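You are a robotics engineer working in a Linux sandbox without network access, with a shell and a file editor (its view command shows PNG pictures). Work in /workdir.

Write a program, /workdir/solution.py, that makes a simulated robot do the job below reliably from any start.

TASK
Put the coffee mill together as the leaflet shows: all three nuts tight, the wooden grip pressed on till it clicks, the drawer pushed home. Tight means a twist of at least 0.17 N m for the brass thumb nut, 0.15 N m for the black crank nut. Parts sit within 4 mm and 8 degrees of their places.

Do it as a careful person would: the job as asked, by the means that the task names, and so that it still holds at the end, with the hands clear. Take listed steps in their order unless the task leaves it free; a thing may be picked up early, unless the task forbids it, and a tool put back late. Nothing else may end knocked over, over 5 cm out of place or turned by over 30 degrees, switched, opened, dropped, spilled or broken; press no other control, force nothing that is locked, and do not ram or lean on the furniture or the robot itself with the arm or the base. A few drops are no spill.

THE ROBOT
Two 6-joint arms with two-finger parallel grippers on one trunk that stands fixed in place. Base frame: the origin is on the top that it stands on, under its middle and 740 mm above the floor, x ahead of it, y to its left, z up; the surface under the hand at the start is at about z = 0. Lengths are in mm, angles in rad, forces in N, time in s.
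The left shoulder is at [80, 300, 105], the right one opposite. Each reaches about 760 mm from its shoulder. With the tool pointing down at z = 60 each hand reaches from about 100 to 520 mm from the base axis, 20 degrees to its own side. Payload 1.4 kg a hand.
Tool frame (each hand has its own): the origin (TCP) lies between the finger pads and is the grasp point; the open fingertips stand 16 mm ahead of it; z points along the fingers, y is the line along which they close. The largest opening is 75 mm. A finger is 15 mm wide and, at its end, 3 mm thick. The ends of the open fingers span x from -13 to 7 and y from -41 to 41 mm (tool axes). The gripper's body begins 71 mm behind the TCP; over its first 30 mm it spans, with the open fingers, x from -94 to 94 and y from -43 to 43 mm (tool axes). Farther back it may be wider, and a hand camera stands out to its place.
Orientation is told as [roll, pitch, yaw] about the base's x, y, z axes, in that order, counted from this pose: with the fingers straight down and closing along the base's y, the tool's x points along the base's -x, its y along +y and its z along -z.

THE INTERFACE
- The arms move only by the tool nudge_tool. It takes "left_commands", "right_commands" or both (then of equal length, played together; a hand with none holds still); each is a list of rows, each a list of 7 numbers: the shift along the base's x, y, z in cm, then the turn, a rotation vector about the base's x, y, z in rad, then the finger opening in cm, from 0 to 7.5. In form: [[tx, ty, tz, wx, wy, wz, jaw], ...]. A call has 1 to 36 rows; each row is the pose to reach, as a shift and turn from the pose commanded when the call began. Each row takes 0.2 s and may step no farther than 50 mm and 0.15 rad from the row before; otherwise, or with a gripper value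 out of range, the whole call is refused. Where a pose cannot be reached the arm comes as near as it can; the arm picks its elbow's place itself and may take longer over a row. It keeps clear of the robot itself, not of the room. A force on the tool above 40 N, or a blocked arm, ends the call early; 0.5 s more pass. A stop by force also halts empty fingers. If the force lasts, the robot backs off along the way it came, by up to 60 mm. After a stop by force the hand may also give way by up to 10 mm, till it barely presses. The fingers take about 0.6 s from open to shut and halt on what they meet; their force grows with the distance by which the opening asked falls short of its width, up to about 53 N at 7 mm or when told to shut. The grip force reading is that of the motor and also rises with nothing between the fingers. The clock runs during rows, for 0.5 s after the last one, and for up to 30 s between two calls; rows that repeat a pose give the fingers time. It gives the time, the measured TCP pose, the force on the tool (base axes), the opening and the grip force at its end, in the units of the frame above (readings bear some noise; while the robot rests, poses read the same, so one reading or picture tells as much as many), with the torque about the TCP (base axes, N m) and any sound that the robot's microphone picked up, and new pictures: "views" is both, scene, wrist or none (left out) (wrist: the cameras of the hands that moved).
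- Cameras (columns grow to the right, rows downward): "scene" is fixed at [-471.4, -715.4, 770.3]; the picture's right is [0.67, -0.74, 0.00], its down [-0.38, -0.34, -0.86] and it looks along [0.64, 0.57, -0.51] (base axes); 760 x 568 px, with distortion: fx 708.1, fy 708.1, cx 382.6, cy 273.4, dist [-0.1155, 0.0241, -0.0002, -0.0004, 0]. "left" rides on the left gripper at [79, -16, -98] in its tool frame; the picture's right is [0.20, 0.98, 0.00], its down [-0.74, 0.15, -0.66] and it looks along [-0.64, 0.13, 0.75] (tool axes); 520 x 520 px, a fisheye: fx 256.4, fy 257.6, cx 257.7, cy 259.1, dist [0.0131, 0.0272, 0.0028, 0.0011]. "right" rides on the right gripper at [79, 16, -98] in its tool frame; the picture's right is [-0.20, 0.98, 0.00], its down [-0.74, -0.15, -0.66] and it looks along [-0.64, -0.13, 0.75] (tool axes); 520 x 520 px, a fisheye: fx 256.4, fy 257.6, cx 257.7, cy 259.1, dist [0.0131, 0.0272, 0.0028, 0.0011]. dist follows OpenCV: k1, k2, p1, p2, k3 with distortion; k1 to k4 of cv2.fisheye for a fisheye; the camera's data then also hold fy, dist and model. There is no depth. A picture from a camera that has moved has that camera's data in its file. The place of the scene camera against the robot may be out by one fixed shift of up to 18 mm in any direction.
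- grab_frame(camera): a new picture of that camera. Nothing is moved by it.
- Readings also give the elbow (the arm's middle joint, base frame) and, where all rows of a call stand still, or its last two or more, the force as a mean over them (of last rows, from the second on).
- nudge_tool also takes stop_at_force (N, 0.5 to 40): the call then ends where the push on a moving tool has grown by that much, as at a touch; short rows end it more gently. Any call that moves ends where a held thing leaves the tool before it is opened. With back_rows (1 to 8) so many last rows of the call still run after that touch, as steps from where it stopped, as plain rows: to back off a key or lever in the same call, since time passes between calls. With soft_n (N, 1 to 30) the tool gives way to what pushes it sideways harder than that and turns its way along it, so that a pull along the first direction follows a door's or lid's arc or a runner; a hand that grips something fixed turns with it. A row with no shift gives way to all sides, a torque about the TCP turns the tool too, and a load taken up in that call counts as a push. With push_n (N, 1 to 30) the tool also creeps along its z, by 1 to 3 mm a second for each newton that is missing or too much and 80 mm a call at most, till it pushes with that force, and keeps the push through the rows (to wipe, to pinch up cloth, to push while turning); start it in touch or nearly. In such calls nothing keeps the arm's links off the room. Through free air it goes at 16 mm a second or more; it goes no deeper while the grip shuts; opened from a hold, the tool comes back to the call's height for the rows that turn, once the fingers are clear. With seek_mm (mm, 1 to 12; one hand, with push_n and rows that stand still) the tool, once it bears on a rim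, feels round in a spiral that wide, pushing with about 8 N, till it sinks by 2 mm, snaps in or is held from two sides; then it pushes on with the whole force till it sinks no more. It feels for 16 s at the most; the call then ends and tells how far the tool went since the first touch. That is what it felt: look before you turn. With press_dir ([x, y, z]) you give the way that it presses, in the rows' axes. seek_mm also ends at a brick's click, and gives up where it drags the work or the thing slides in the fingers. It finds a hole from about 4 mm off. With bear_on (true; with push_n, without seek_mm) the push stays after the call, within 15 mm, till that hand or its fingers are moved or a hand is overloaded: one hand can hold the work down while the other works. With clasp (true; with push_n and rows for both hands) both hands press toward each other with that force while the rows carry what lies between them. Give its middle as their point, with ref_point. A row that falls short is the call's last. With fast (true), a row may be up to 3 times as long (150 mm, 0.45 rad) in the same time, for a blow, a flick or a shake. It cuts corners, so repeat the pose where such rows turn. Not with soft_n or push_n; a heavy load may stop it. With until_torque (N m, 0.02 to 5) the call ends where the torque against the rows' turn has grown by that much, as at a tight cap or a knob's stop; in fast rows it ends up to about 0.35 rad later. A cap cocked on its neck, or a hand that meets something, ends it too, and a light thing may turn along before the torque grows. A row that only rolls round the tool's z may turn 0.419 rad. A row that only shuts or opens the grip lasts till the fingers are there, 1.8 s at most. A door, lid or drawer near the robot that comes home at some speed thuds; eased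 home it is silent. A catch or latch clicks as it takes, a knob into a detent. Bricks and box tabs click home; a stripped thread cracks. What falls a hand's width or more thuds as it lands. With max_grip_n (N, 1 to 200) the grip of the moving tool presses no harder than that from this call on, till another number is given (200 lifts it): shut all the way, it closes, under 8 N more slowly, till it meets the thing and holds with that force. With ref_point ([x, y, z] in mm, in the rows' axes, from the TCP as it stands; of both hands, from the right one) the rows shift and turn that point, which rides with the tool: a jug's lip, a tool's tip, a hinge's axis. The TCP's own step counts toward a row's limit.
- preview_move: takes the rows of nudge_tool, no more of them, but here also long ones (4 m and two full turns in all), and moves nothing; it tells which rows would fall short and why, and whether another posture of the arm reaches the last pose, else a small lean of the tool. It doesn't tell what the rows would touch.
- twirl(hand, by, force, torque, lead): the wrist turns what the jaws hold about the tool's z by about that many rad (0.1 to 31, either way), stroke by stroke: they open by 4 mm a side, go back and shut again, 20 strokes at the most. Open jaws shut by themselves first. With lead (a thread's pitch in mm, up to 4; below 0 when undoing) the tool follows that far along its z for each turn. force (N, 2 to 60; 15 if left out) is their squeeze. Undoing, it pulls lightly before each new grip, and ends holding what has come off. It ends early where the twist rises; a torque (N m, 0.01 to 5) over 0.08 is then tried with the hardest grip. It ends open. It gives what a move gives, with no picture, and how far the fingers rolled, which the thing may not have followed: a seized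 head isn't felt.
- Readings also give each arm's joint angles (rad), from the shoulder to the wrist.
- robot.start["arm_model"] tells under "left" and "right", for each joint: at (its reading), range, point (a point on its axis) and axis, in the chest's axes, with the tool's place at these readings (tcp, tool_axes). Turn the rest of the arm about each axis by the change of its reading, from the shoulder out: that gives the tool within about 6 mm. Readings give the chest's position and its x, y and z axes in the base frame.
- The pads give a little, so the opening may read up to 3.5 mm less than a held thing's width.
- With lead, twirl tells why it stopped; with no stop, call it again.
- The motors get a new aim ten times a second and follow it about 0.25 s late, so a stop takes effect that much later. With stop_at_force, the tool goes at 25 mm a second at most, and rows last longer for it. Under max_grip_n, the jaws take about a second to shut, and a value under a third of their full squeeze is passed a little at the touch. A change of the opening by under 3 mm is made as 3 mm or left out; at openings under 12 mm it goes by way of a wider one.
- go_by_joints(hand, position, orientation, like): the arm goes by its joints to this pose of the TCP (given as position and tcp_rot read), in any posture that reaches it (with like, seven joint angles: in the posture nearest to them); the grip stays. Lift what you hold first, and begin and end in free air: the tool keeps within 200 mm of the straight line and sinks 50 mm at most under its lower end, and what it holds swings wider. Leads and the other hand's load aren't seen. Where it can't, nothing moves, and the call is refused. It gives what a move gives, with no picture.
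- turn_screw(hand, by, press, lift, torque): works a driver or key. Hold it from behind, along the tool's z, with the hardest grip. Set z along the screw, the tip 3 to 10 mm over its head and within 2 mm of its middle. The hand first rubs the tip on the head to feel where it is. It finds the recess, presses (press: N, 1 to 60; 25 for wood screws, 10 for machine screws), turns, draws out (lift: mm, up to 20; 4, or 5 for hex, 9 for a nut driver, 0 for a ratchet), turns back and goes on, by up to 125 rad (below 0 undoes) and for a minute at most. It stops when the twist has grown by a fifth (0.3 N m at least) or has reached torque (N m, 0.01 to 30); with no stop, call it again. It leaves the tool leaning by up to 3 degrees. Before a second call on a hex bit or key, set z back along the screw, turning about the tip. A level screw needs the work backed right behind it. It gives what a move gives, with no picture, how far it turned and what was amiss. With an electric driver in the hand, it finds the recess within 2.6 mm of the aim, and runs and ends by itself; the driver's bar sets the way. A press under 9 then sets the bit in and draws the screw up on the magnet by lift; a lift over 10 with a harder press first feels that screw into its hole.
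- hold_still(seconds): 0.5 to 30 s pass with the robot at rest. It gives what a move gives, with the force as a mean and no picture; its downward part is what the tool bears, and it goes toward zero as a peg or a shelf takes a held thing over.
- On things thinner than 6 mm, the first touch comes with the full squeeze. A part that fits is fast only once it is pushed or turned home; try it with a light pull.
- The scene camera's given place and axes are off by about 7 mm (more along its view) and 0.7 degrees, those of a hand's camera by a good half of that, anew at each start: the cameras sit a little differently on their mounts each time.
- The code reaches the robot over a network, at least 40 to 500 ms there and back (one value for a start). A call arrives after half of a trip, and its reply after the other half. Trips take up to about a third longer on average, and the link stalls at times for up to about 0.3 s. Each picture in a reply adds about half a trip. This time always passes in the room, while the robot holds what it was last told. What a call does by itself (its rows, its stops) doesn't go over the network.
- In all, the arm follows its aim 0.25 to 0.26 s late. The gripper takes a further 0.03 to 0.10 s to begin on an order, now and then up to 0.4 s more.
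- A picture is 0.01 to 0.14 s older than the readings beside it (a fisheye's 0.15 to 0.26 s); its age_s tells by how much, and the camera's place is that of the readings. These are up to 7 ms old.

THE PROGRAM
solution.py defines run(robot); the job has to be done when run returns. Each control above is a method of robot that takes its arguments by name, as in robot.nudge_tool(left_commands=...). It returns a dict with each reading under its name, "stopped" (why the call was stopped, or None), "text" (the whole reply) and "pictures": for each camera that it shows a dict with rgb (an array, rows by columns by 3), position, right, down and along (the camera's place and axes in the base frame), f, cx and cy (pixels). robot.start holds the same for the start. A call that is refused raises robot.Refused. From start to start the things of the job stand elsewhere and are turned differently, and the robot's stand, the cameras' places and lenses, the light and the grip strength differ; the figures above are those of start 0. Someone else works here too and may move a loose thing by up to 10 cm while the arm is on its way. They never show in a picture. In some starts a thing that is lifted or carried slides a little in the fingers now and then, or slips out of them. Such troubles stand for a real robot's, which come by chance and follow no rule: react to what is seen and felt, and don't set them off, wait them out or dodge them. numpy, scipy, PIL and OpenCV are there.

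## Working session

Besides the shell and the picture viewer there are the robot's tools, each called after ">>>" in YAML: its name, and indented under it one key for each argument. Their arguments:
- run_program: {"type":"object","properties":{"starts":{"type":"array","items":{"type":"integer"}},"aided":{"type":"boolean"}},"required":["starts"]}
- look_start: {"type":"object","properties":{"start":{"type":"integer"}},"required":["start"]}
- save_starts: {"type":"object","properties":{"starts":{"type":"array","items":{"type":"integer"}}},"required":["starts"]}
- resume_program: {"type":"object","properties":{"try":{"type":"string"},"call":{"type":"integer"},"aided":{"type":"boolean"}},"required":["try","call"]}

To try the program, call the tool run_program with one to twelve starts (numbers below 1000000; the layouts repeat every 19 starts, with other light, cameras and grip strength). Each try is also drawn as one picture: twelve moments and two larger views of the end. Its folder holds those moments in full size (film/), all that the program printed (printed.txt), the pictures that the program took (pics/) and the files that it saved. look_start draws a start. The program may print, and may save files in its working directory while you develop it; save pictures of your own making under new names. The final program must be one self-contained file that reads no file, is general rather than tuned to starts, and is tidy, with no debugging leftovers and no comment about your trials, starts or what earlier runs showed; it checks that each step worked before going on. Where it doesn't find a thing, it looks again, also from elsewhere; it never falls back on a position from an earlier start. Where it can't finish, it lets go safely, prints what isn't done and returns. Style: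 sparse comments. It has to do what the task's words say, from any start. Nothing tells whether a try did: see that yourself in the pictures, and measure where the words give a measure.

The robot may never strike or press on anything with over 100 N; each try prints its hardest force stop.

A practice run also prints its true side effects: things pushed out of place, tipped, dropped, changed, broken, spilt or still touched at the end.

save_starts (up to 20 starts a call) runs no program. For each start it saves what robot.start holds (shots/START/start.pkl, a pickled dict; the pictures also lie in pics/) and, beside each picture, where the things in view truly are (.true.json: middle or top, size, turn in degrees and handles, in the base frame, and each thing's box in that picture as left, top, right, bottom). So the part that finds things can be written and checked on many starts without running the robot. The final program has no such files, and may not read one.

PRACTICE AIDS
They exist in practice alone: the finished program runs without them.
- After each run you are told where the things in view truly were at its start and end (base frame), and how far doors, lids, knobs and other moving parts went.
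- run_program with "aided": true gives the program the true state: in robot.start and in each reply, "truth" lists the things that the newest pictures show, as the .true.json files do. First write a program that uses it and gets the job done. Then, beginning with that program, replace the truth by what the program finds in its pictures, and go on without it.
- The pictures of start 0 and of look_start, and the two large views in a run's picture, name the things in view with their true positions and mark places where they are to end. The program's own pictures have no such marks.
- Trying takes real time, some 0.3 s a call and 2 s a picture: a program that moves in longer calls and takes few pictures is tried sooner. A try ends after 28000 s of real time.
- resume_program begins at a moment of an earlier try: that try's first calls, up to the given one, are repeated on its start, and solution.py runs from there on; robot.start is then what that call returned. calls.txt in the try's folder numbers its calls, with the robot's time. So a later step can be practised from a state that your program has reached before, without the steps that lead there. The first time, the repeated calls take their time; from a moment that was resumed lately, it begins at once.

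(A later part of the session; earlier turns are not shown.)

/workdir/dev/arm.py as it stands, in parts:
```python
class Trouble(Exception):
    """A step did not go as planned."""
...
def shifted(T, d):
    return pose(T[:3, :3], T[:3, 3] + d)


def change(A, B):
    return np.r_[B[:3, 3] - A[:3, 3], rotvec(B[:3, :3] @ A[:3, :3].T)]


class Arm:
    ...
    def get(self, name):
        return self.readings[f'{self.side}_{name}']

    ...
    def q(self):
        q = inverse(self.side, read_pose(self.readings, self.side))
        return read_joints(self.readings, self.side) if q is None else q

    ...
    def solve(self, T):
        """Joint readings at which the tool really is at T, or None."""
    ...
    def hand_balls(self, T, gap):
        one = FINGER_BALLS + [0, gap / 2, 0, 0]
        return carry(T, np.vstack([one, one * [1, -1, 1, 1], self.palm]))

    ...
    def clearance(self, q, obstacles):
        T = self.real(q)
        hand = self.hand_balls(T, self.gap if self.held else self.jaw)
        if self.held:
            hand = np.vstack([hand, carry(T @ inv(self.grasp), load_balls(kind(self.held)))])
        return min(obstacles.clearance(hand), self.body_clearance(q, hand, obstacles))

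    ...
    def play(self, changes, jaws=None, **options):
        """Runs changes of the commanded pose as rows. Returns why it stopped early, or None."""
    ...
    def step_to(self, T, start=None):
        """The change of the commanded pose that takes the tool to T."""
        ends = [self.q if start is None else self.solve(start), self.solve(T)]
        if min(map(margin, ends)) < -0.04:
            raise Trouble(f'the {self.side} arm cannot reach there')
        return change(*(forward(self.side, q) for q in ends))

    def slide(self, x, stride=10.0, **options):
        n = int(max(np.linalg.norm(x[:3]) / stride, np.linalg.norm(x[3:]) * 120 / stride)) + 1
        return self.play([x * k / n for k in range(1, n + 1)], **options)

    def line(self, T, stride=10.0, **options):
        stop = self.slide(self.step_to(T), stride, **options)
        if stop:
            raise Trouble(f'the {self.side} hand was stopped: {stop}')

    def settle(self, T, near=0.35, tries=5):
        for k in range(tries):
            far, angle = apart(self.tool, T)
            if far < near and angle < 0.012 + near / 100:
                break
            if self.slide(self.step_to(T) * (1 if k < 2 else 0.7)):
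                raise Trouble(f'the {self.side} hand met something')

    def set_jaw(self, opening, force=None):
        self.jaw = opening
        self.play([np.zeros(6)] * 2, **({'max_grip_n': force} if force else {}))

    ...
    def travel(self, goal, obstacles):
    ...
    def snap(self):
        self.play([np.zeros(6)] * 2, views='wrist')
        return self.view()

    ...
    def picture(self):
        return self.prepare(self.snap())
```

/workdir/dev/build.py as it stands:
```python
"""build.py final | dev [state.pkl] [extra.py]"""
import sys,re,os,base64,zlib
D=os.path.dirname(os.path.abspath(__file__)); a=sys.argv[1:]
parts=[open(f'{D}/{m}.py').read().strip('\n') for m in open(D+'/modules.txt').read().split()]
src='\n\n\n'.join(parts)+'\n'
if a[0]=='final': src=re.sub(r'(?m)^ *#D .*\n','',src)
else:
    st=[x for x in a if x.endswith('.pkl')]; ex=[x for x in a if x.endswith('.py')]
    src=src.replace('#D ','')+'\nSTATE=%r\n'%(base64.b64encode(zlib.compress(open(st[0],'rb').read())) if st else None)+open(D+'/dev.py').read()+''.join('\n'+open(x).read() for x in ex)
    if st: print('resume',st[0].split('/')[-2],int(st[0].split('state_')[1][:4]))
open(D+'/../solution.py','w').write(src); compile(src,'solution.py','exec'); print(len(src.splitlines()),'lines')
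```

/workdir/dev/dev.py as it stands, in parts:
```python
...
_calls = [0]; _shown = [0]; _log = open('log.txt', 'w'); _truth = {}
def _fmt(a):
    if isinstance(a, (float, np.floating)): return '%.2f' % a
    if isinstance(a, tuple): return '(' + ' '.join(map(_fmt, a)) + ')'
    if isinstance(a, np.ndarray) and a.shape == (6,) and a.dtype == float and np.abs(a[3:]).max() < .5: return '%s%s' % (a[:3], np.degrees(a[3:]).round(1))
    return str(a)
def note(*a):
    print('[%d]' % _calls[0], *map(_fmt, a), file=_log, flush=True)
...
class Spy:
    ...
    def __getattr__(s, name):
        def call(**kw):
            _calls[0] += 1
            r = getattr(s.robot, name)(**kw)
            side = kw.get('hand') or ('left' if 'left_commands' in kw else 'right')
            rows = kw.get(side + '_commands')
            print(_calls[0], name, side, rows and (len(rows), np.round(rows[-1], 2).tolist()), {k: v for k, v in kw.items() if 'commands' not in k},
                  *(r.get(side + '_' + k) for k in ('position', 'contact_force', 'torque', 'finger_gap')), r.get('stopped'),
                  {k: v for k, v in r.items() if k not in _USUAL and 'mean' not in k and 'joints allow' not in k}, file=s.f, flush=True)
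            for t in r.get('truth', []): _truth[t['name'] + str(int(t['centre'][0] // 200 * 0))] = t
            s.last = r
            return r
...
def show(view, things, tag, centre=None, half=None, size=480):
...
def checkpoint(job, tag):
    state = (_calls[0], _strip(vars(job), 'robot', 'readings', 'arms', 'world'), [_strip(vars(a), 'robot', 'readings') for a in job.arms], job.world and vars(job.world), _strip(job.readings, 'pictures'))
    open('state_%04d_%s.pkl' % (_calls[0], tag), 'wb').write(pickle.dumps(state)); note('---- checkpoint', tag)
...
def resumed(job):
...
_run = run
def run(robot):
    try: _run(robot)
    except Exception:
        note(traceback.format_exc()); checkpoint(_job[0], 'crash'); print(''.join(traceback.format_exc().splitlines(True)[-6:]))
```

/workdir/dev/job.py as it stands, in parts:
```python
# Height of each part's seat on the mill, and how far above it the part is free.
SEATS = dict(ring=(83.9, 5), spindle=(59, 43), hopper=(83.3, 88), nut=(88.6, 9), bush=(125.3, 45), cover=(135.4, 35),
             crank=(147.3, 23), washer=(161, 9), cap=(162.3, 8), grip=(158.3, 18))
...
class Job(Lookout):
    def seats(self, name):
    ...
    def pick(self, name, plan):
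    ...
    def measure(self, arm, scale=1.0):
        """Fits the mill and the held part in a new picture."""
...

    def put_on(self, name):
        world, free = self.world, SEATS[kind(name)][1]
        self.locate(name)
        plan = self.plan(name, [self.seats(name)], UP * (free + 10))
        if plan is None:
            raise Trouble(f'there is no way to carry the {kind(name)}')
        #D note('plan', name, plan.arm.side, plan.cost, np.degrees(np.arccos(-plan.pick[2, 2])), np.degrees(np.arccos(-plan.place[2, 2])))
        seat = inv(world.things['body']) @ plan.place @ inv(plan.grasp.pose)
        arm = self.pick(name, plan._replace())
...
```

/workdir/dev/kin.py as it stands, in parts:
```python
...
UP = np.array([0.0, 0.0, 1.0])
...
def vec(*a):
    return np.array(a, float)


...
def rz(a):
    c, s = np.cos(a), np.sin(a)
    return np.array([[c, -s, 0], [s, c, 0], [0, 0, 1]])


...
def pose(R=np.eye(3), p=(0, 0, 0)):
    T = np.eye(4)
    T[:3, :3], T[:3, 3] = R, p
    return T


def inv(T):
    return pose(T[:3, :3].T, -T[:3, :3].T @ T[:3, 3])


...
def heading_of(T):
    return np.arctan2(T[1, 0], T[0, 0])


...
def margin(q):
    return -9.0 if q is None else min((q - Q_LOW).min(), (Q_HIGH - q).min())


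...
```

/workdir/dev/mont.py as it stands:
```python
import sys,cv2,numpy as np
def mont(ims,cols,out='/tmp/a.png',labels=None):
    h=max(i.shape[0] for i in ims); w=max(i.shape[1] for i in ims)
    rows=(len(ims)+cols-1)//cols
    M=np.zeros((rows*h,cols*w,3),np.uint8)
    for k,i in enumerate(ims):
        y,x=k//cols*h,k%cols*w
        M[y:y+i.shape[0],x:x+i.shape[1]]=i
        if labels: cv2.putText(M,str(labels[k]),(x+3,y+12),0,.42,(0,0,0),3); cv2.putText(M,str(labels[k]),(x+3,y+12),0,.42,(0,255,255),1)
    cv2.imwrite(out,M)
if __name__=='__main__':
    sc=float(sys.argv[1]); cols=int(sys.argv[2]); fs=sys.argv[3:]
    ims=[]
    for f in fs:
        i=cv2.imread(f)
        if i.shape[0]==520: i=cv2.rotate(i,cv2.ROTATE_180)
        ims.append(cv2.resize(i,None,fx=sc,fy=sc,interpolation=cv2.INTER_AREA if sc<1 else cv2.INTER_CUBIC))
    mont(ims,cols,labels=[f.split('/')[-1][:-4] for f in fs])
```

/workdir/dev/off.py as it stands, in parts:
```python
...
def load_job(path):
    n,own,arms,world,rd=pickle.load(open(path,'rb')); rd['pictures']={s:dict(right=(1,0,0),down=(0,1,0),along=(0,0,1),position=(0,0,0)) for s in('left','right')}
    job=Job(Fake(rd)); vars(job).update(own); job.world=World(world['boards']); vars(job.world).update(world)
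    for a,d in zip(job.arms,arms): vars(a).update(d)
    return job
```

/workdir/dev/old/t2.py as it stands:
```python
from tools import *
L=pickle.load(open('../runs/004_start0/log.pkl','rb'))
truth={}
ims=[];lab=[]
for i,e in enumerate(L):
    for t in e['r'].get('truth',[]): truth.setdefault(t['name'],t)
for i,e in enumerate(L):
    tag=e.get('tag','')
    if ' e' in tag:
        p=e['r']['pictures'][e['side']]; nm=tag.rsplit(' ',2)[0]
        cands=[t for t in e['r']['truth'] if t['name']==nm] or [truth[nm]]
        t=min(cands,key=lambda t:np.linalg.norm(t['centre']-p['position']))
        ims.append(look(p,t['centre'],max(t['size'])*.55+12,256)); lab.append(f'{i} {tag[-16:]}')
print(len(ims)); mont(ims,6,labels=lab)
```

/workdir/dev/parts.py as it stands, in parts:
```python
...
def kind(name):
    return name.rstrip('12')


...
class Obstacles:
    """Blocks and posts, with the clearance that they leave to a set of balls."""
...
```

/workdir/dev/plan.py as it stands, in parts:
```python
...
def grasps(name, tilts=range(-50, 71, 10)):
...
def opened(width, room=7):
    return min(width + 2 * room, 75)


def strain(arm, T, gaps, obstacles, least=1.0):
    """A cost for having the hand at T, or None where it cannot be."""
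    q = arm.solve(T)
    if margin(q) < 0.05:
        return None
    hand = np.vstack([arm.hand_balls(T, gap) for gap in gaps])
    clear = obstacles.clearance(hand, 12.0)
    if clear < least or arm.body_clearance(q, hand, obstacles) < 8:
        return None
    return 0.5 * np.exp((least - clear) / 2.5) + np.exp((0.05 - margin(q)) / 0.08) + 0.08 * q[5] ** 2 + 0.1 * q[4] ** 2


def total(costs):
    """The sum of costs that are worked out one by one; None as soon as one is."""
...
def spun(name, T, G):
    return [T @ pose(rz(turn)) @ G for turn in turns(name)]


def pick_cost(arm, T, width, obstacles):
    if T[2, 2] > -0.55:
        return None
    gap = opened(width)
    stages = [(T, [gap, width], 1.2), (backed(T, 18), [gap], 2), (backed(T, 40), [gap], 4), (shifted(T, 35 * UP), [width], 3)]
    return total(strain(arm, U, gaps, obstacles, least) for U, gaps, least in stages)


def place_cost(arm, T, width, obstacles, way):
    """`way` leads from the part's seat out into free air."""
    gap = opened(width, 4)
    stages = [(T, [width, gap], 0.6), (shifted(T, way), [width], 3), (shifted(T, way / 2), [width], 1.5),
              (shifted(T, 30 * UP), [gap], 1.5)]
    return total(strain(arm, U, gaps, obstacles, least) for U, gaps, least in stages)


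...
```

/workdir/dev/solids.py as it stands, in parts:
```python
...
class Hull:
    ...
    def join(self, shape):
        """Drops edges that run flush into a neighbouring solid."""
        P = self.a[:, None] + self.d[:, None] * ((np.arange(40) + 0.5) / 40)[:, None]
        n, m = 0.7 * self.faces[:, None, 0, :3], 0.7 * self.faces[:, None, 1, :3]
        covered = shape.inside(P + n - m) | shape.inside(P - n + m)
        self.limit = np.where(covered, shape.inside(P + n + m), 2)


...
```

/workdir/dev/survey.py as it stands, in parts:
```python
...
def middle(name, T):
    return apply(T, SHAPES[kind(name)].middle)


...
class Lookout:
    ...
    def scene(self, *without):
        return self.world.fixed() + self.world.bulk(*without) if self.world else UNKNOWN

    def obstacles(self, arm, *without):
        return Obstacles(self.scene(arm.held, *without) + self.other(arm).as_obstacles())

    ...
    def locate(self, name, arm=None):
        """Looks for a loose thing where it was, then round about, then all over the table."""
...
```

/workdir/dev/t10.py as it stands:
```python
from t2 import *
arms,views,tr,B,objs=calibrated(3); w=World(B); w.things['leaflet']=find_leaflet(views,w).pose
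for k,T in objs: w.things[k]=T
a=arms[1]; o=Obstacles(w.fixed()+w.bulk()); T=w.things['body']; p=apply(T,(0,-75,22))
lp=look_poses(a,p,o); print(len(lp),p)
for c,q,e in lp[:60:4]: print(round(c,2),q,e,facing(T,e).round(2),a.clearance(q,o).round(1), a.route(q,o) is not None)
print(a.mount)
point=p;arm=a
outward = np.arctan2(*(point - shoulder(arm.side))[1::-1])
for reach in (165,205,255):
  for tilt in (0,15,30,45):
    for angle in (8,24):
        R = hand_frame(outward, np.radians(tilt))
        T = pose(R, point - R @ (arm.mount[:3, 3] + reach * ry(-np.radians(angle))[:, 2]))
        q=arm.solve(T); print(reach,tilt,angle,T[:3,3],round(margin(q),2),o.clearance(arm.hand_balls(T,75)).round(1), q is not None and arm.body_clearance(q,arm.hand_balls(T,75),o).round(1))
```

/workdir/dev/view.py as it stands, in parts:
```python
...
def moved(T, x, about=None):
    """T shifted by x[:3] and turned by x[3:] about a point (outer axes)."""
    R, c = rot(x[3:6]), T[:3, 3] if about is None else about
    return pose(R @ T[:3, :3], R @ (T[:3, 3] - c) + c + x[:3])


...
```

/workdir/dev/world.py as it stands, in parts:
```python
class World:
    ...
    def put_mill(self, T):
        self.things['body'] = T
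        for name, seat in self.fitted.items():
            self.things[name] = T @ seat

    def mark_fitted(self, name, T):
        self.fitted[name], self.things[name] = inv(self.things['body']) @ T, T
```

```bash
cd /workdir/dev && sed -i 's/clear = obstacles.clearance(hand, 12.0)/clear = obstacles.clearance(hand, least + 11)/' plan.py && head -6 t10.py > t10b.py && OMP_NUM_THREADS=1 python t10b.py && python build.py dev
```

```text
61 [191.07  78.05  22.  ]
0.68 [-1.01 -0.04  1.79  1.07  0.04  0.03] [150.34 147.02 210.7 ] 0.29 33.4 True
0.8 [-1.   -0.4   2.11  0.85  0.05  0.04] [126.89 186.72 183.54] 0.41 32.0 True
0.89 [-0.75  0.12  1.68  1.29  0.03 -0.76] [162.54  77.77 225.  ] 0.22 21.9 True
0.93 [-1.13 -0.19  2.03  1.13 -0.2  -1.12] [ 62.07  76.78 181.31] 0.68 27.8 True
1.12 [-0.97 -0.78  2.41  0.68  0.08  0.05] [107.82 219.02 145.37] 0.5 9.4 True
1.3 [-1.26 -0.5   2.32  0.87 -0.32 -0.67] [ 46.63 159.55 142.5 ] 0.76 17.4 True
1.64 [-0.99 -0.49  2.    1.05  0.06  0.05] [111.24 213.23 222.94] 0.39 40.0 True
1.72 [-1.14 -0.32  1.98  1.22 -0.12 -0.61] [ 51.31 156.91 220.17] 0.61 40.0 True
1.91 [-0.97 -0.01  1.7   1.4   0.03 -0.45] [100.74 129.02 254.95] 0.42 40.0 True
1.97 [-0.96 -0.06  1.74  1.4   0.03 -0.96] [ 87.36  77.03 254.95] 0.46 40.0 True
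2.09 [-1.25 -0.21  1.9   1.32 -0.22 -1.25] [ 30.6   76.47 220.17] 0.67 16.7 True
2.68 [-1.91 -0.68  2.43  1.16 -0.74 -1.31] [-16.26 195.05 113.38] 0.85 24.8 True
3.96 [-1.42  0.03  1.78  1.28  0.03  1.28] [216.81  90.36 225.  ] -0.04 22.3 True
4.89 [-0.84 -0.12  1.82  1.3   0.28  1.25] [269.94 217.81 220.17] -0.22 40.0 True
5.07 [-1.15 -0.01  1.7   1.4   0.03  1.55] [284.64 122.8  254.95] -0.3 40.0 True
1661 lines
```

>>> run_program:
  starts: [3]
  aided: true

```text
start 3: the program ran to its end; ended at 329 s after 176 calls; force stops 0; side effects: none; picture: runs/012_start3/film.png
truly, at the start (base frame, mm): coffee mill body middle [269.0, 71.0, 49.0], turned -93.0 degrees; ring burr middle [225.0, 187.0, 16.0], turned 28.0 degrees; burr spindle middle [230.0, 295.0, 64.0], turned -90.0 degrees; copper hopper middle [360.0, 247.0, 34.0], turned 150.0 degrees; spindle bush middle [185.0, -182.0, 17.0], turned -90.0 degrees; hopper cover middle [277.0, -110.0, 15.0], turned -90.0 degrees; mill crank middle [340.0, -177.0, 23.0], turned -90.0 degrees; brass washer middle [280.0, -245.0, 18.0], turned -90.0 degrees; grounds drawer middle [172.0, 389.0, 30.0], turned 175.0 degrees; brass thumb nut middle [342.0, -51.0, 18.0], turned -25.0 degrees; brass thumb nut middle [227.0, -184.0, 18.0], turned 37.0 degrees; black crank nut middle [282.0, -46.0, 20.0], turned -9.0 degrees; wooden crank grip middle [406.0, -174.0, 13.0], turned -83.0 degrees; table football ball middle [354.0, -357.0, 22.0], turned 106.0 degrees; small ball dish middle [354.0, -357.0, 10.0], turned -74.0 degrees; burr board middle [280.0, 300.0, 17.0], turned -90.0 degrees
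truly, at the end (base frame, mm): coffee mill body middle [269.0, 71.0, 49.0], turned -93.0 degrees; ring burr middle [269.0, 72.0, 92.0], turned 54.0 degrees; burr spindle middle [269.0, 72.0, 118.0], turned -149.0 degrees; copper hopper middle [269.0, 72.0, 110.0], turned 131.0 degrees; spindle bush middle [185.0, -182.0, 17.0], turned -90.0 degrees; hopper cover middle [277.0, -110.0, 15.0], turned -90.0 degrees; mill crank middle [340.0, -177.0, 23.0], turned -90.0 degrees; brass washer middle [280.0, -245.0, 18.0], turned -90.0 degrees; grounds drawer middle [172.0, 389.0, 30.0], turned 175.0 degrees; brass thumb nut middle [227.0, -184.0, 18.0], turned 37.0 degrees; black crank nut middle [282.0, -46.0, 20.0], turned -9.0 degrees; wooden crank grip middle [406.0, -174.0, 13.0], turned -83.0 degrees; burr board middle [280.0, 300.0, 17.0], turned -90.0 degrees; crank board middle [280.0, -160.0, 10.0], turned -90.0 degrees; table football ball middle [354.0, -357.0, 22.0], turned 106.0 degrees; coffee mill leaflet middle [568.0, 74.0, 133.0], turned -91.0 degrees
```

```bash
cd /workdir/runs/012_start3 && tail -n +14 log.txt; ls o*.png | tr '\n' ' '; python ../../dev/mont.py 0.8 5 $(ls o*.png | head -20)
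```

```text
[42] opening 0.29 0.48
[42] ---- checkpoint ring
[44] locate ring [(np.float64(0.66), np.float64(5.6), 0), (np.float64(0.66), np.float64(5.5), 0), (np.float64(0.65), np.float64(4.5), 0), (np.float64(0.64), np.float64(4.4), 0)]
[44] plan ring left 2.13 10.16 10.00
[46] pre-grasp ring 0.61 [ 0.07 -0.1  -0.13][-0.3  0.3  0. ]
[56] gripped ring 42.80 43.40 [-0.3   1.49  0.18][ 0.3 -0.3  0.4]
[59] measure ring [ 0.05 -0.41  1.72  0.01  0.01 -0.01 -1.21  0.04 -0.52 -0.    0.02  0.  ] [0.57 0.45] [605 197] [0.09 0.08 0.15][18.5  7.8 26.6]
[61] measure ring [ 0.14  0.22  0.4  -0.    0.    0.   -0.02 -0.04 -0.01  0.   -0.02 -0.  ] [0.61 0.52] [552 198] [0.08 0.08 0.14][14.2  6.2 19.5]
[67] down ring stopped in row 6 (left hand): the force on the tool changed by as much as was asked; the commanded pose now lies on the row's line, as far along as the tool got [0.13 0.34 0.39][ 0.2 -0.   0. ] [-2.1, 3.3, -2.5]
[68] measure ring [ 0.54  0.33 -0.73  0.    0.    0.   -0.05  0.07 -0.31 -0.    0.04 -0.  ] [0.59 0.51] [510 183] [0.08 0.08 0.14][15.   6.4 20.2]
[68]    at [-0.    0.27  1.58][2.1 1.2 0.1]
[71] ---- checkpoint spindle
[73] locate spindle [(np.float64(0.35), np.float64(1.5), 0), (np.float64(0.31), np.float64(1.1), 0), (np.float64(0.16), np.float64(-0.3), 3)]
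[75] locate spindle [(np.float64(0.41), np.float64(3.1), 0), (np.float64(0.36), np.float64(2.5), 1), (np.float64(0.12), np.float64(-0.7), 1), (np.float64(0.08), np.float64(-0.9), 4)]
[77] locate spindle [(np.float64(0.4), np.float64(3.8), 0), (np.float64(0.36), np.float64(3.0), 0), (np.float64(0.22), np.float64(0.1), 0), (np.float64(0.11), np.float64(-0.8), 4)]
[115] plan spindle left 0.76 10.38 9.42
[117] pre-grasp spindle 0.41 [ 3.79  1.8  -0.1 ][ 0.5 -1.5  1.5]
[123] gripped spindle 9.20 9.80 [-0.23 -0.61  0.23][-0.  -0.3 -0.5]
[126] measure spindle [-0.23  0.16 -0.03  0.   -0.    0.    1.05  0.58 -0.22  0.01  0.02  0.01] [0.47 0.61 0.33] [132 461 147] [0.1  0.1  0.27 0.67 0.13 0.63]
[128] measure spindle [-0.08  0.69  0.14 -0.    0.    0.   -0.89  0.11 -0.42 -0.01 -0.05  0.01] [0.47 0.62 0.35] [147 480 145] [0.1  0.09 0.24][22.7  5.9 22.3]
[135] measure spindle [-0.51 -0.62  0.59 -0.   -0.   -0.01  0.8  -0.1   0.22  0.01  0.05  0.  ] [0.47 0.58 0.41] [162 388 131] [0.09 0.08 0.19][23.2  5.7 21.5]
[141] down spindle stopped in row 7 (left hand): the force on the tool changed by as much as was asked; the commanded pose now lies on the row's line, as far along as the tool got [ 1.03 -0.59  1.03][-0.4 -0.6  0. ] [-3.1, 3.6, -1.8]
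[142] measure spindle [ 0.9   0.21 -0.9   0.   -0.    0.01  0.06 -0.17  0.02  0.   -0.    0.  ] [0.44 0.59 0.46] [156 482 122] [0.09 0.08 0.17][22.   5.8 21.4]
[142]    at [ 0.02 -0.64  1.9 ][-0.8 -0.4 -0.6]
[145] ---- checkpoint hopper
[147] locate hopper [(np.float64(0.49), np.float64(5.9), 0), (np.float64(0.49), np.float64(5.9), 0), (np.float64(0.33), np.float64(2.7), 0), (np.float64(0.31), np.float64(2.2), 0)]
[147] plan hopper left 0.78 20.13 19.58
[149] pre-grasp hopper 0.56 [-0.08 -1.08 -0.55][-0.3 -0.  -0.2]
[156] gripped hopper 60.90 60.40 [1.61 0.63 0.58][ 0.2 -0.4  0.2]
[159] measure hopper [-0.09 -0.58 -0.04  0.    0.   -0.    0.12 -0.18  0.09 -0.    0.01 -0.01] [0.33 0.28 0.61 0.53] [ 60   6 390 621] [0.15 0.15 0.4 ][5.2 3.5 8.7]
[161] measure hopper [ 0.4   0.32  0.07  0.   -0.   -0.   -0.   -0.01 -0.01 -0.    0.   -0.  ] [0.37 0.16 0.63 0.52] [ 63  10 380 621] [0.13 0.14 0.35][5.2 3.4 8.4]
[164] measure hopper [-0.49 -0.04  0.43 -0.01 -0.   -0.    0.01 -0.   -0.06 -0.   -0.   -0.  ] [0.41 0.01 0.57 0.51] [ 68  11 424 619] [0.12 0.11 0.29][5.3 3.4 8.5]
[166] measure hopper [ 0.17  0.36 -0.19 -0.    0.    0.    0.04 -0.05 -0.08 -0.   -0.    0.  ] [0.37 0.15 0.66 0.5 ] [  5  73 388 587] [0.1  0.09 0.21][5.1 3.6 8.6]
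[172] down hopper stopped in row 10 (left hand): the force on the tool changed by as much as was asked; the commanded pose now lies on the row's line, as far along as the tool got [-0.68  0.01 -0.35][-0.3 -0.2 -0.2] [-2.0, 3.1, -1.3]
[173] measure hopper [ 0.21  0.1  -0.7   0.   -0.    0.    0.11  0.05 -0.23 -0.    0.    0.  ] [0.01 0.25 0.66 0.53] [  1  95 372 559] [0.09 0.08 0.2 ][5.  3.6 8.7]
[173]    at [-0.58  0.6   0.55][-0.3 -0.  -0.4]
[176] ---- checkpoint end
o0044_locate_ring.png o0046_pregrasp_ring.png o0059_measure_ring.png o0061_measure_ring.png o0068_measure_ring.png o0071_after_ring.png o0073_locate_spindle.png o0075_locate_spindle.png o0077_locate_spindle.png o0117_pregrasp_spindle.png o0126_measure_spindle.png o0128_measure_spindle.png o0135_measure_spindle.png o0142_measure_spindle.png o0145_after_spindle.png o0147_locate_hopper.png o0149_pregrasp_hopper.png o0159_measure_hopper.png o0161_measure_hopper.png o0164_measure_hopper.png o0166_measure_hopper.png o0173_measure_hopper.png o0176_after_hopper.png 
```

View /tmp/a.png

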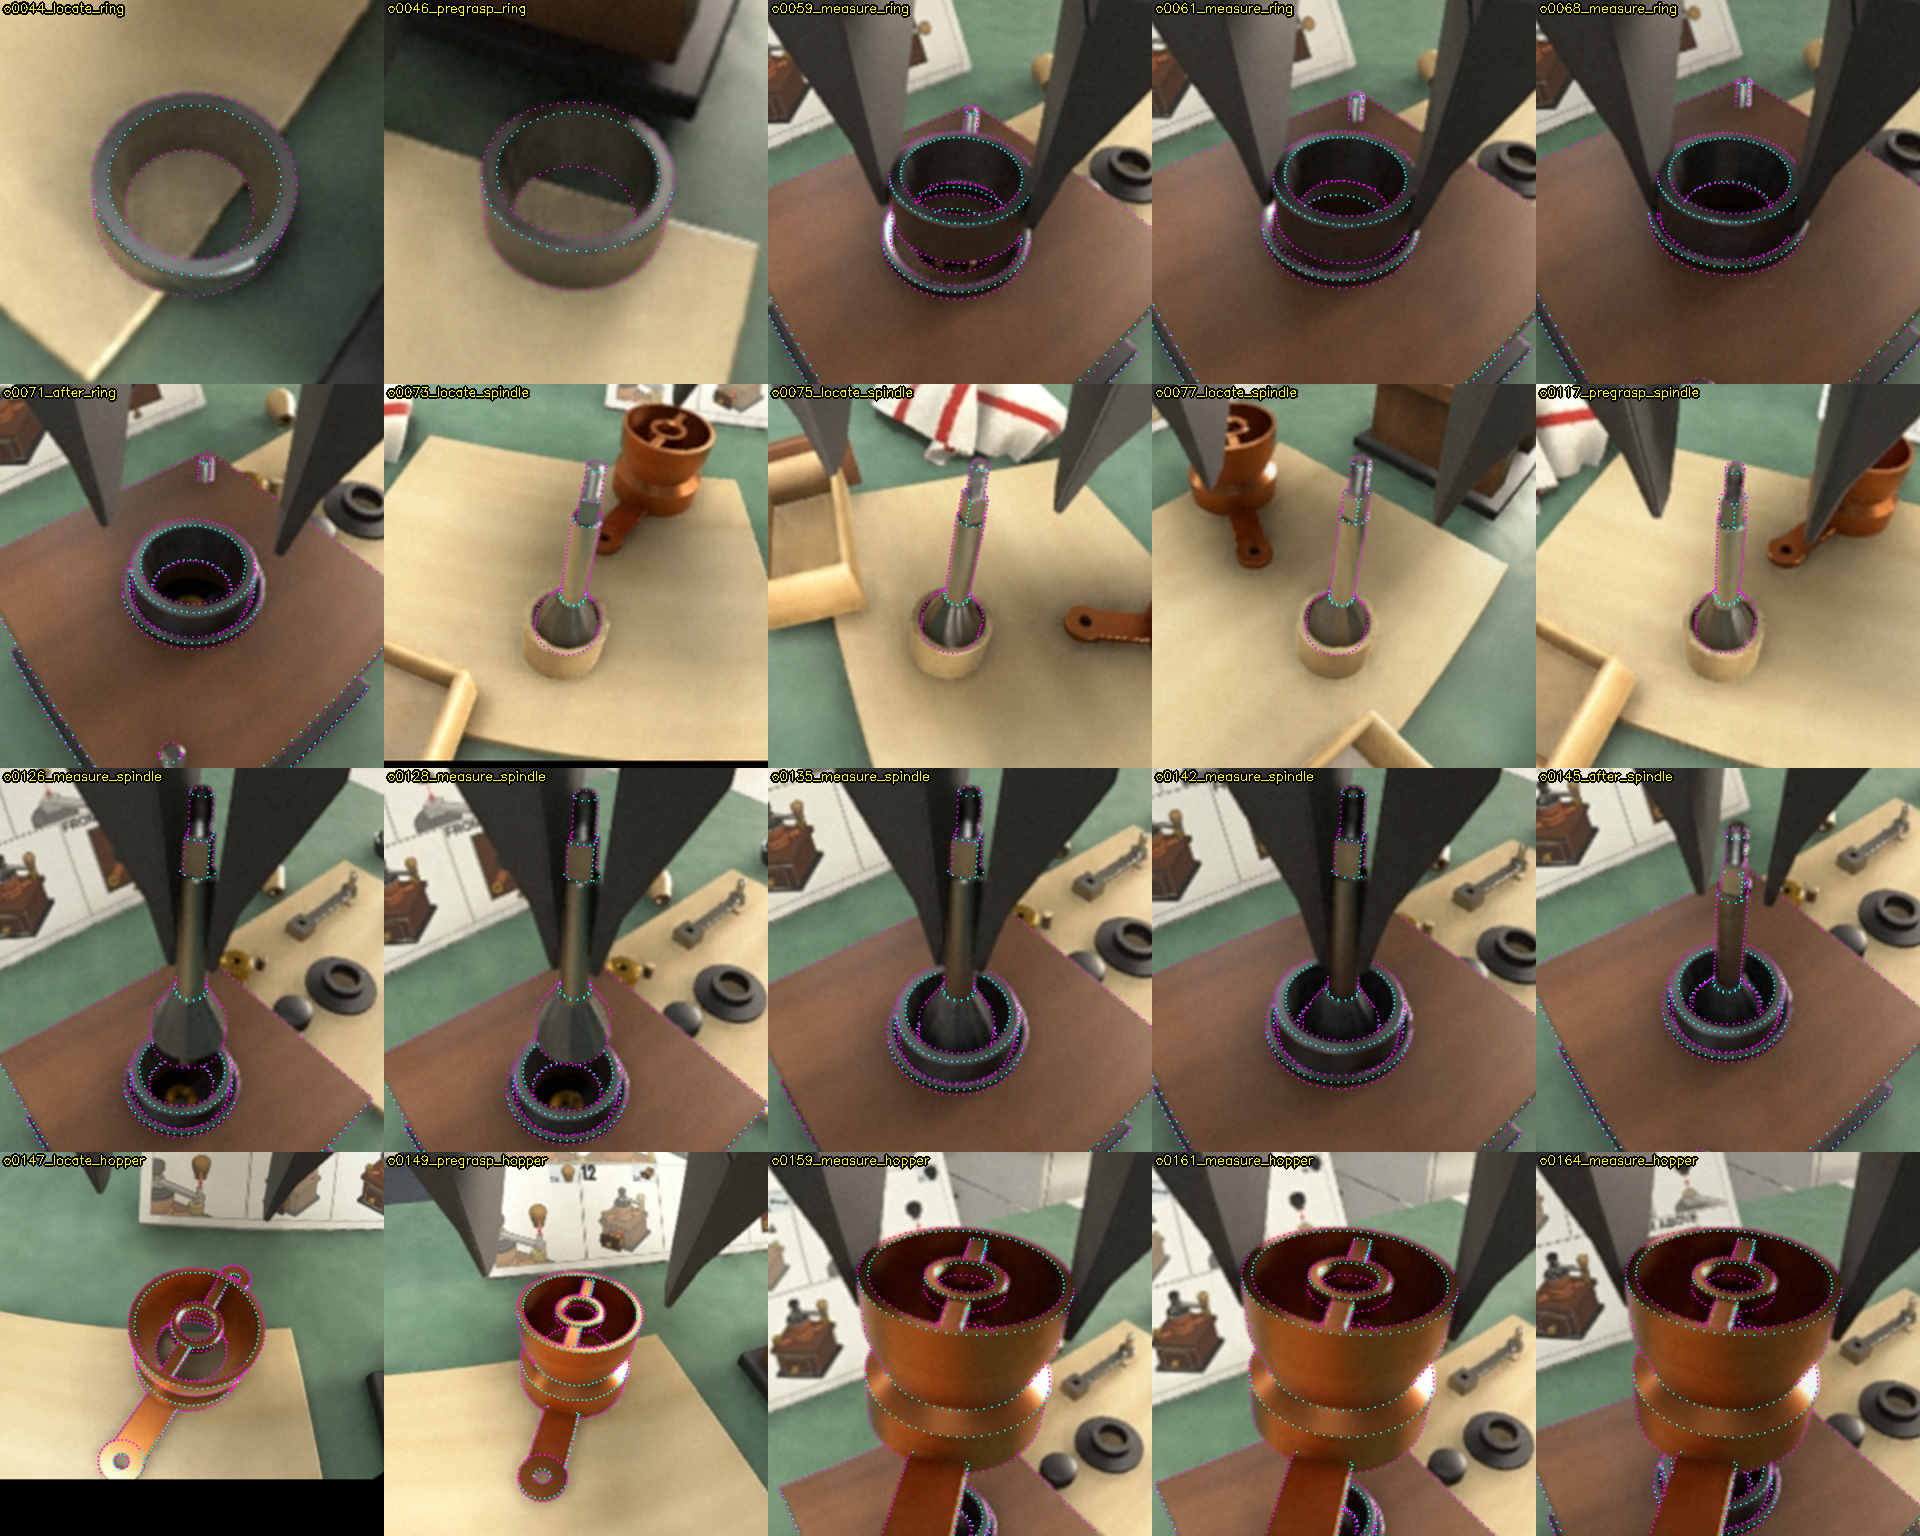

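```bash
cd /workdir/dev && python - <<'EOF'
s=open('job.py').read()
a=s.index("    def put_on(self, name):"); b=s.index("def run(robot)")
s=s[:a]+'''    def bring(self, name, **options):
        world, free = self.world, SEATS[kind(name)][1]
        self.locate(name)
        plan = self.plan(name, [self.seats(name)], UP * (free + 10), **options)
        if plan is None:
            raise Trouble(f'there is no way to carry the {kind(name)}')
        #D note('plan', name, plan.arm.side, plan.cost, np.degrees(np.arccos(-plan.pick[2, 2])), np.degrees(np.arccos(-plan.place[2, 2])))
        seat = inv(world.things['body']) @ plan.place @ inv(plan.grasp.pose)
        arm = self.pick(name, plan._replace())
        arm.grasp = pose(rz(heading_of(plan.grasp.pose[:3, :3] @ arm.grasp[:3, :3].T))) @ arm.grasp

        def aim(height):
            return shifted(world.things['body'] @ seat @ arm.grasp, UP * height)

        arm.travel(arm.solve(aim(free + 12)), self.obstacles(arm))
        self.measure(arm)
        for height in [free + 3] + [h for h in dict(hopper=[50, 16], spindle=[12]).get(name, [])]:
            arm.line(aim(height), 5)
            self.measure(arm, 0.5)
            arm.settle(aim(height))
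        return arm, aim, seat, plan

    def put_on(self, name, **options):
        world = self.world
        arm, aim, seat, plan = self.bring(name, **options)
        stop = arm.slide(arm.step_to(aim(-3)), 2, stop_at_force=8)
        #D note('down', name, stop, change(aim(0), arm.tool), arm.get('contact_force'))
        self.measure(arm, 0.5)
        #D note('   at', change(aim(0), arm.tool))
        arm.set_jaw(opened(plan.grasp.width, 4))
        arm.held = None
        world.mark_fitted(name, world.things['body'] @ seat)
        arm.line(shifted(arm.tool, UP * 30), 7)
        #D show(arm.picture(), {n: world.things[n] for n in ['body', *world.fitted]}, 'after', middle(name, world.things[name]), 70)


'''+s[b:]
s=s.replace("spindle=(59, 43)","spindle=(62, 40)")
open('job.py','w').write(s)
s=open('dev.py').read()
s=s.replace("            for t in r.get('truth', []): _truth[t['name'] + str(int(t['centre'][0] // 200 * 0))] = t\n","")
s+='''def truth(job, word):
    return [(t['centre'], t['foot_top_z'], t['yaw'], t['tilt'], {k: v for k, v in t.items() if k not in ('name', 'centre', 'foot_top_z', 'yaw', 'tilt', 'size', 'box')}) for t in job.robot.last.get('truth', []) if word in t['name']]
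'''
s=s.replace("def _fmt(a):\n","def _fmt(a):\n    if isinstance(a, list): return '[' + ' '.join(map(_fmt, a)) + ']'\n")
s=s.replace("np.abs(a[3:]).max() < .5:","np.abs(a[3:]).max() < 3.2:")
open('dev.py','w').write(s)
EOF
cat > x1.py <<'EOF'
def _run(robot):
    job = resumed(Job(robot)); robot = job.robot
    job.world.fitted['spindle'][2, 3] = 62; job.world.put_mill(job.world.things['body'])
    arm, aim, seat, plan = job.bring('nut1', choices=grasps('nut', [0]))
    checkpoint(job, 'hover')
    stop = arm.slide(arm.step_to(aim(-3)), 2, stop_at_force=5)
    note('down', stop, change(aim(0), arm.tool), arm.get('contact_force'), arm.q)
    job.measure(arm, .5); note(truth(job, 'thumb'), truth(job, 'spindle'), truth(job, 'hopper'))
    for k in range(6):
        if arm.q[5] > 1.6: break
        stop = arm.play([vec(0, 0, 0, 0, 0, -.14 * i) for i in (1, 2, 3)], push_n=4, views='wrist')
        note('turn', stop, change(aim(0), arm.tool), arm.get('contact_force'), arm.get('torque'), arm.q[5], [t for t in truth(job, 'thumb') if t[0][2] > 50])
    for k in range(3):
        r = robot.twirl(hand=arm.side, by=6.28, force=15, lead=1.0); job.readings.update(r)
        note(r['text'][:700]); arm.jaw = arm.gap; arm.snap()
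        note('twirl', change(aim(0), arm.tool), arm.q[5], [t for t in truth(job, 'thumb') if t[0][2] > 50])
EOF
python build.py dev ../runs/012_start3/state_0176_end.pkl x1.py
```

```text
resume 012_start3 176
1685 lines
```

>>> resume_program:
  try: "012_start3"
  call: 176
  aided: true

```text
start 3: the program ran to its end; ended at 338 s after 3 calls; force stops 0; side effects: none; picture: runs/013_start3/film.png
truly, at the start (base frame, mm): coffee mill body middle [269.0, 71.0, 49.0], turned -93.0 degrees; ring burr middle [225.0, 187.0, 16.0], turned 28.0 degrees; burr spindle middle [230.0, 295.0, 64.0], turned -90.0 degrees; copper hopper middle [360.0, 247.0, 34.0], turned 150.0 degrees; spindle bush middle [185.0, -182.0, 17.0], turned -90.0 degrees; hopper cover middle [277.0, -110.0, 15.0], turned -90.0 degrees; mill crank middle [340.0, -177.0, 23.0], turned -90.0 degrees; brass washer middle [280.0, -245.0, 18.0], turned -90.0 degrees; grounds drawer middle [172.0, 389.0, 30.0], turned 175.0 degrees; brass thumb nut middle [342.0, -51.0, 18.0], turned -25.0 degrees; brass thumb nut middle [227.0, -184.0, 18.0], turned 37.0 degrees; black crank nut middle [282.0, -46.0, 20.0], turned -9.0 degrees; wooden crank grip middle [406.0, -174.0, 13.0], turned -83.0 degrees; table football ball middle [354.0, -357.0, 22.0], turned 106.0 degrees; small ball dish middle [354.0, -357.0, 10.0], turned -74.0 degrees; burr board middle [280.0, 300.0, 17.0], turned -90.0 degrees
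truly, at the end (base frame, mm): coffee mill body middle [269.0, 71.0, 49.0], turned -93.0 degrees; ring burr middle [269.0, 72.0, 92.0], turned 54.0 degrees; burr spindle middle [269.0, 72.0, 118.0], turned -149.0 degrees; copper hopper middle [269.0, 72.0, 110.0], turned 131.0 degrees; spindle bush middle [185.0, -182.0, 17.0], turned -90.0 degrees; hopper cover middle [277.0, -110.0, 15.0], turned -90.0 degrees; mill crank middle [340.0, -177.0, 23.0], turned -90.0 degrees; brass washer middle [280.0, -245.0, 18.0], turned -90.0 degrees; grounds drawer middle [172.0, 389.0, 30.0], turned 175.0 degrees; brass thumb nut middle [342.0, -51.0, 18.0], turned -25.0 degrees; brass thumb nut middle [227.0, -184.0, 18.0], turned 37.0 degrees; black crank nut middle [282.0, -46.0, 20.0], turned -9.0 degrees; wooden crank grip middle [406.0, -174.0, 13.0], turned -83.0 degrees; crank board middle [280.0, -160.0, 10.0], turned -90.0 degrees; table football ball middle [354.0, -357.0, 22.0], turned 106.0 degrees; small ball dish middle [354.0, -357.0, 10.0], turned -74.0 degrees
  File "solution.py", line 1673, in _run
    arm, aim, seat, plan = job.bring('nut1', choices=grasps('nut', [0]))
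                           ~~~~~~~~~^^^^^^^^^^^^^^^^^^^^^^^^^^^^^^^^^^^^
  File "solution.py", line 1566, in bring
    raise Trouble(f'there is no way to carry the {kind(name)}')
<run_path>.Trouble: there is no way to carry the nut
```

```bash
cd /workdir/dev && cat > t10.py <<'EOF'
from off import *
job=load_job(glob.glob('../runs/013_start3/state_*crash.pkl')[0]); w=job.world; o=Obstacles(job.scene('nut1'))
for name in('nut1','nut2'):
 goal=job.seats(name); print(goal[:3,3])
 for a in job.arms:
  for tilt in (0,10,20):
    g=grasps('nut',[tilt])[1]
    print(a.side,tilt,'pick',''.join('.' if pick_cost(a,T,g.width,o) is None else '#' for T in spun('nut',w.things['nut1'],g.pose)))
    print(a.side,tilt,'plac',''.join('.' if place_cost(a,T,g.width,o,UP*19) is None else '#' for T in spun('nut',goal,g.pose)),
      ''.join('.' if margin(a.solve(T))<.05 else '#' if margin(a.solve(shifted(T,30*UP)))>.05 else 'h' for T in spun('nut',goal,g.pose)),
      ''.join('.' if o.clearance(a.hand_balls(T,33))<1 else '#' for T in spun('nut',goal,g.pose)))
EOF
OMP_NUM_THREADS=1 python t10.py
```

```text
[312.19  27.91  88.93]
right 0 pick #############...........############
right 0 plac .................................... ...hhhh.................hhh......... ################..............######
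right 10 pick ############.............###########
right 10 plac ...........######................... ......hhhhh#######hhhhhh............ #################....####....#######
right 20 pick ...########...............#########.
right 20 plac ........##############.............. ......hh##############hh............ ####################################
left 0 pick ....................................
left 0 plac ..........######..............###### hhhhhhhhhh#######............####### ################..............######
left 10 pick ....................................
left 10 plac ################..............###### ################h............h###### #################....####....#######
left 20 pick ...................#############....
left 20 plac ##############..................#### ##############hh..............hh#### ####################################
[222.09 125.65  89.78]
right 0 pick #############...........############
right 0 plac .................................... .................................... ............######################..
right 10 pick ############.............###########
right 10 plac .................................... .................................... ...####....########################.
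right 20 pick ...########...............#########.
right 20 plac ...........###########.............. .........hh###########hh............ ####################################
left 0 pick ....................................
left 0 plac ............#####............#####.. #################............####### ............######################..
left 10 pick ....................................
left 10 plac ...####....######............######. #################............####### ...####....########################.
left 20 pick ...................#############....
left 20 plac ################..............###### ################..............###### ####################################
```

```bash
cd /workdir/dev && cat > x1.py <<'EOF'
def arc(arm, T, centre, angle, sink=0, step=.12, start=None):
    n = int(abs(angle) / step) + 1
    return [arm.step_to(moved(T, vec(0, 0, -sink * k / n, 0, 0, angle * k / n), centre), start) for k in range(1, n + 1)]
def _run(robot):
    job = resumed(Job(robot)); robot = job.robot
    job.world.fitted['spindle'][2, 3] = 62; job.world.put_mill(job.world.things['body'])
    c = job.seats('nut1')[:3, 3]; o = Obstacles(job.scene('nut1'))
    def extra(arm, T, g): return total(strain(arm, moved(T, vec(0, 0, 0, 0, 0, -a), c), [g.width], o) for a in (.7, 1.4, 2.0))
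    arm, aim, seat, plan = job.bring('nut1', choices=grasps('nut', [15, 20, 25]), extra=extra)
    checkpoint(job, 'hover')
    stop = arm.slide(arm.step_to(aim(-3)), 2, stop_at_force=5)
    note('down', stop, change(aim(0), arm.tool), arm.get('contact_force'), arm.q)
    job.measure(arm, .5); note(truth(job, 'thumb'), truth(job, 'spindle'), truth(job, 'hopper'))
    def rep(tag, stop):
        P = arm.tool @ inv(arm.grasp)
        note(tag, stop, P[:3, 3] - job.seats('nut1')[:3, 3], arm.get('contact_force'), arm.get('torque'), arm.q[5], arm.gap, [t for t in truth(job, 'thumb') if t[0][2] > 50], truth(job, 'body'))
    for s in range(4):
        c = job.seats('nut1')[:3, 3]
        for k in range(3):
            stop = arm.play(arc(arm, arm.tool, c, -.66), push_n=3, press_dir=[0, 0, -1], views='wrist')
            rep('turn', stop)
        job.measure(arm, .5); rep('measured', 0)
        T = arm.tool
        arm.set_jaw(34)
        P = T @ inv(arm.grasp); T = shifted(T, (job.seats('nut1')[:3, 3] - P[:3, 3]) * [1, 1, 0])
        arm.play(arc(arm, T, c, 1.98), views='wrist'); rep('back', 0)
        arm.settle(moved(T, vec(0, 0, 0, 0, 0, 1.98), c), .5)
        arm.set_jaw(0, 30); arm.snap(); rep('grip', 0)
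    checkpoint(job, 'end')
EOF
python build.py dev ../runs/012_start3/state_0176_end.pkl x1.py
```

```text
resume 012_start3 176
1698 lines
```

>>> resume_program:
  try: "012_start3"
  call: 176
  aided: true

```text
start 3: the program ran to its end; ended at 455 s after 72 calls; force stops 0; side effects: none; picture: runs/014_start3/film.png
truly, at the start (base frame, mm): coffee mill body middle [269.0, 71.0, 49.0], turned -93.0 degrees; ring burr middle [225.0, 187.0, 16.0], turned 28.0 degrees; burr spindle middle [230.0, 295.0, 64.0], turned -90.0 degrees; copper hopper middle [360.0, 247.0, 34.0], turned 150.0 degrees; spindle bush middle [185.0, -182.0, 17.0], turned -90.0 degrees; hopper cover middle [277.0, -110.0, 15.0], turned -90.0 degrees; mill crank middle [340.0, -177.0, 23.0], turned -90.0 degrees; brass washer middle [280.0, -245.0, 18.0], turned -90.0 degrees; grounds drawer middle [172.0, 389.0, 30.0], turned 175.0 degrees; brass thumb nut middle [342.0, -51.0, 18.0], turned -25.0 degrees; brass thumb nut middle [227.0, -184.0, 18.0], turned 37.0 degrees; black crank nut middle [282.0, -46.0, 20.0], turned -9.0 degrees; wooden crank grip middle [406.0, -174.0, 13.0], turned -83.0 degrees; table football ball middle [354.0, -357.0, 22.0], turned 106.0 degrees; small ball dish middle [354.0, -357.0, 10.0], turned -74.0 degrees; burr board middle [280.0, 300.0, 17.0], turned -90.0 degrees
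truly, at the end (base frame, mm): coffee mill body middle [269.0, 71.0, 49.0], turned -93.0 degrees; ring burr middle [269.0, 72.0, 92.0], turned 54.0 degrees; burr spindle middle [269.0, 71.0, 118.0], turned -149.0 degrees; copper hopper middle [268.0, 72.0, 110.0], turned 132.0 degrees; spindle bush middle [185.0, -182.0, 17.0], turned -90.0 degrees; hopper cover middle [277.0, -110.0, 15.0], turned -90.0 degrees; mill crank middle [340.0, -177.0, 23.0], turned -90.0 degrees; brass washer middle [280.0, -245.0, 18.0], turned -90.0 degrees; grounds drawer middle [172.0, 389.0, 30.0], turned 175.0 degrees; brass thumb nut middle [342.0, -51.0, 18.0], turned -25.0 degrees; brass thumb nut middle [389.0, -10.0, 10.0], turned 123.0 degrees; black crank nut middle [282.0, -46.0, 20.0], turned -9.0 degrees; wooden crank grip middle [406.0, -174.0, 13.0], turned -83.0 degrees; crank board middle [280.0, -160.0, 10.0], turned -90.0 degrees; coffee mill leaflet middle [568.0, 74.0, 133.0], turned -91.0 degrees; table football ball middle [354.0, -357.0, 22.0], turned 106.0 degrees
```

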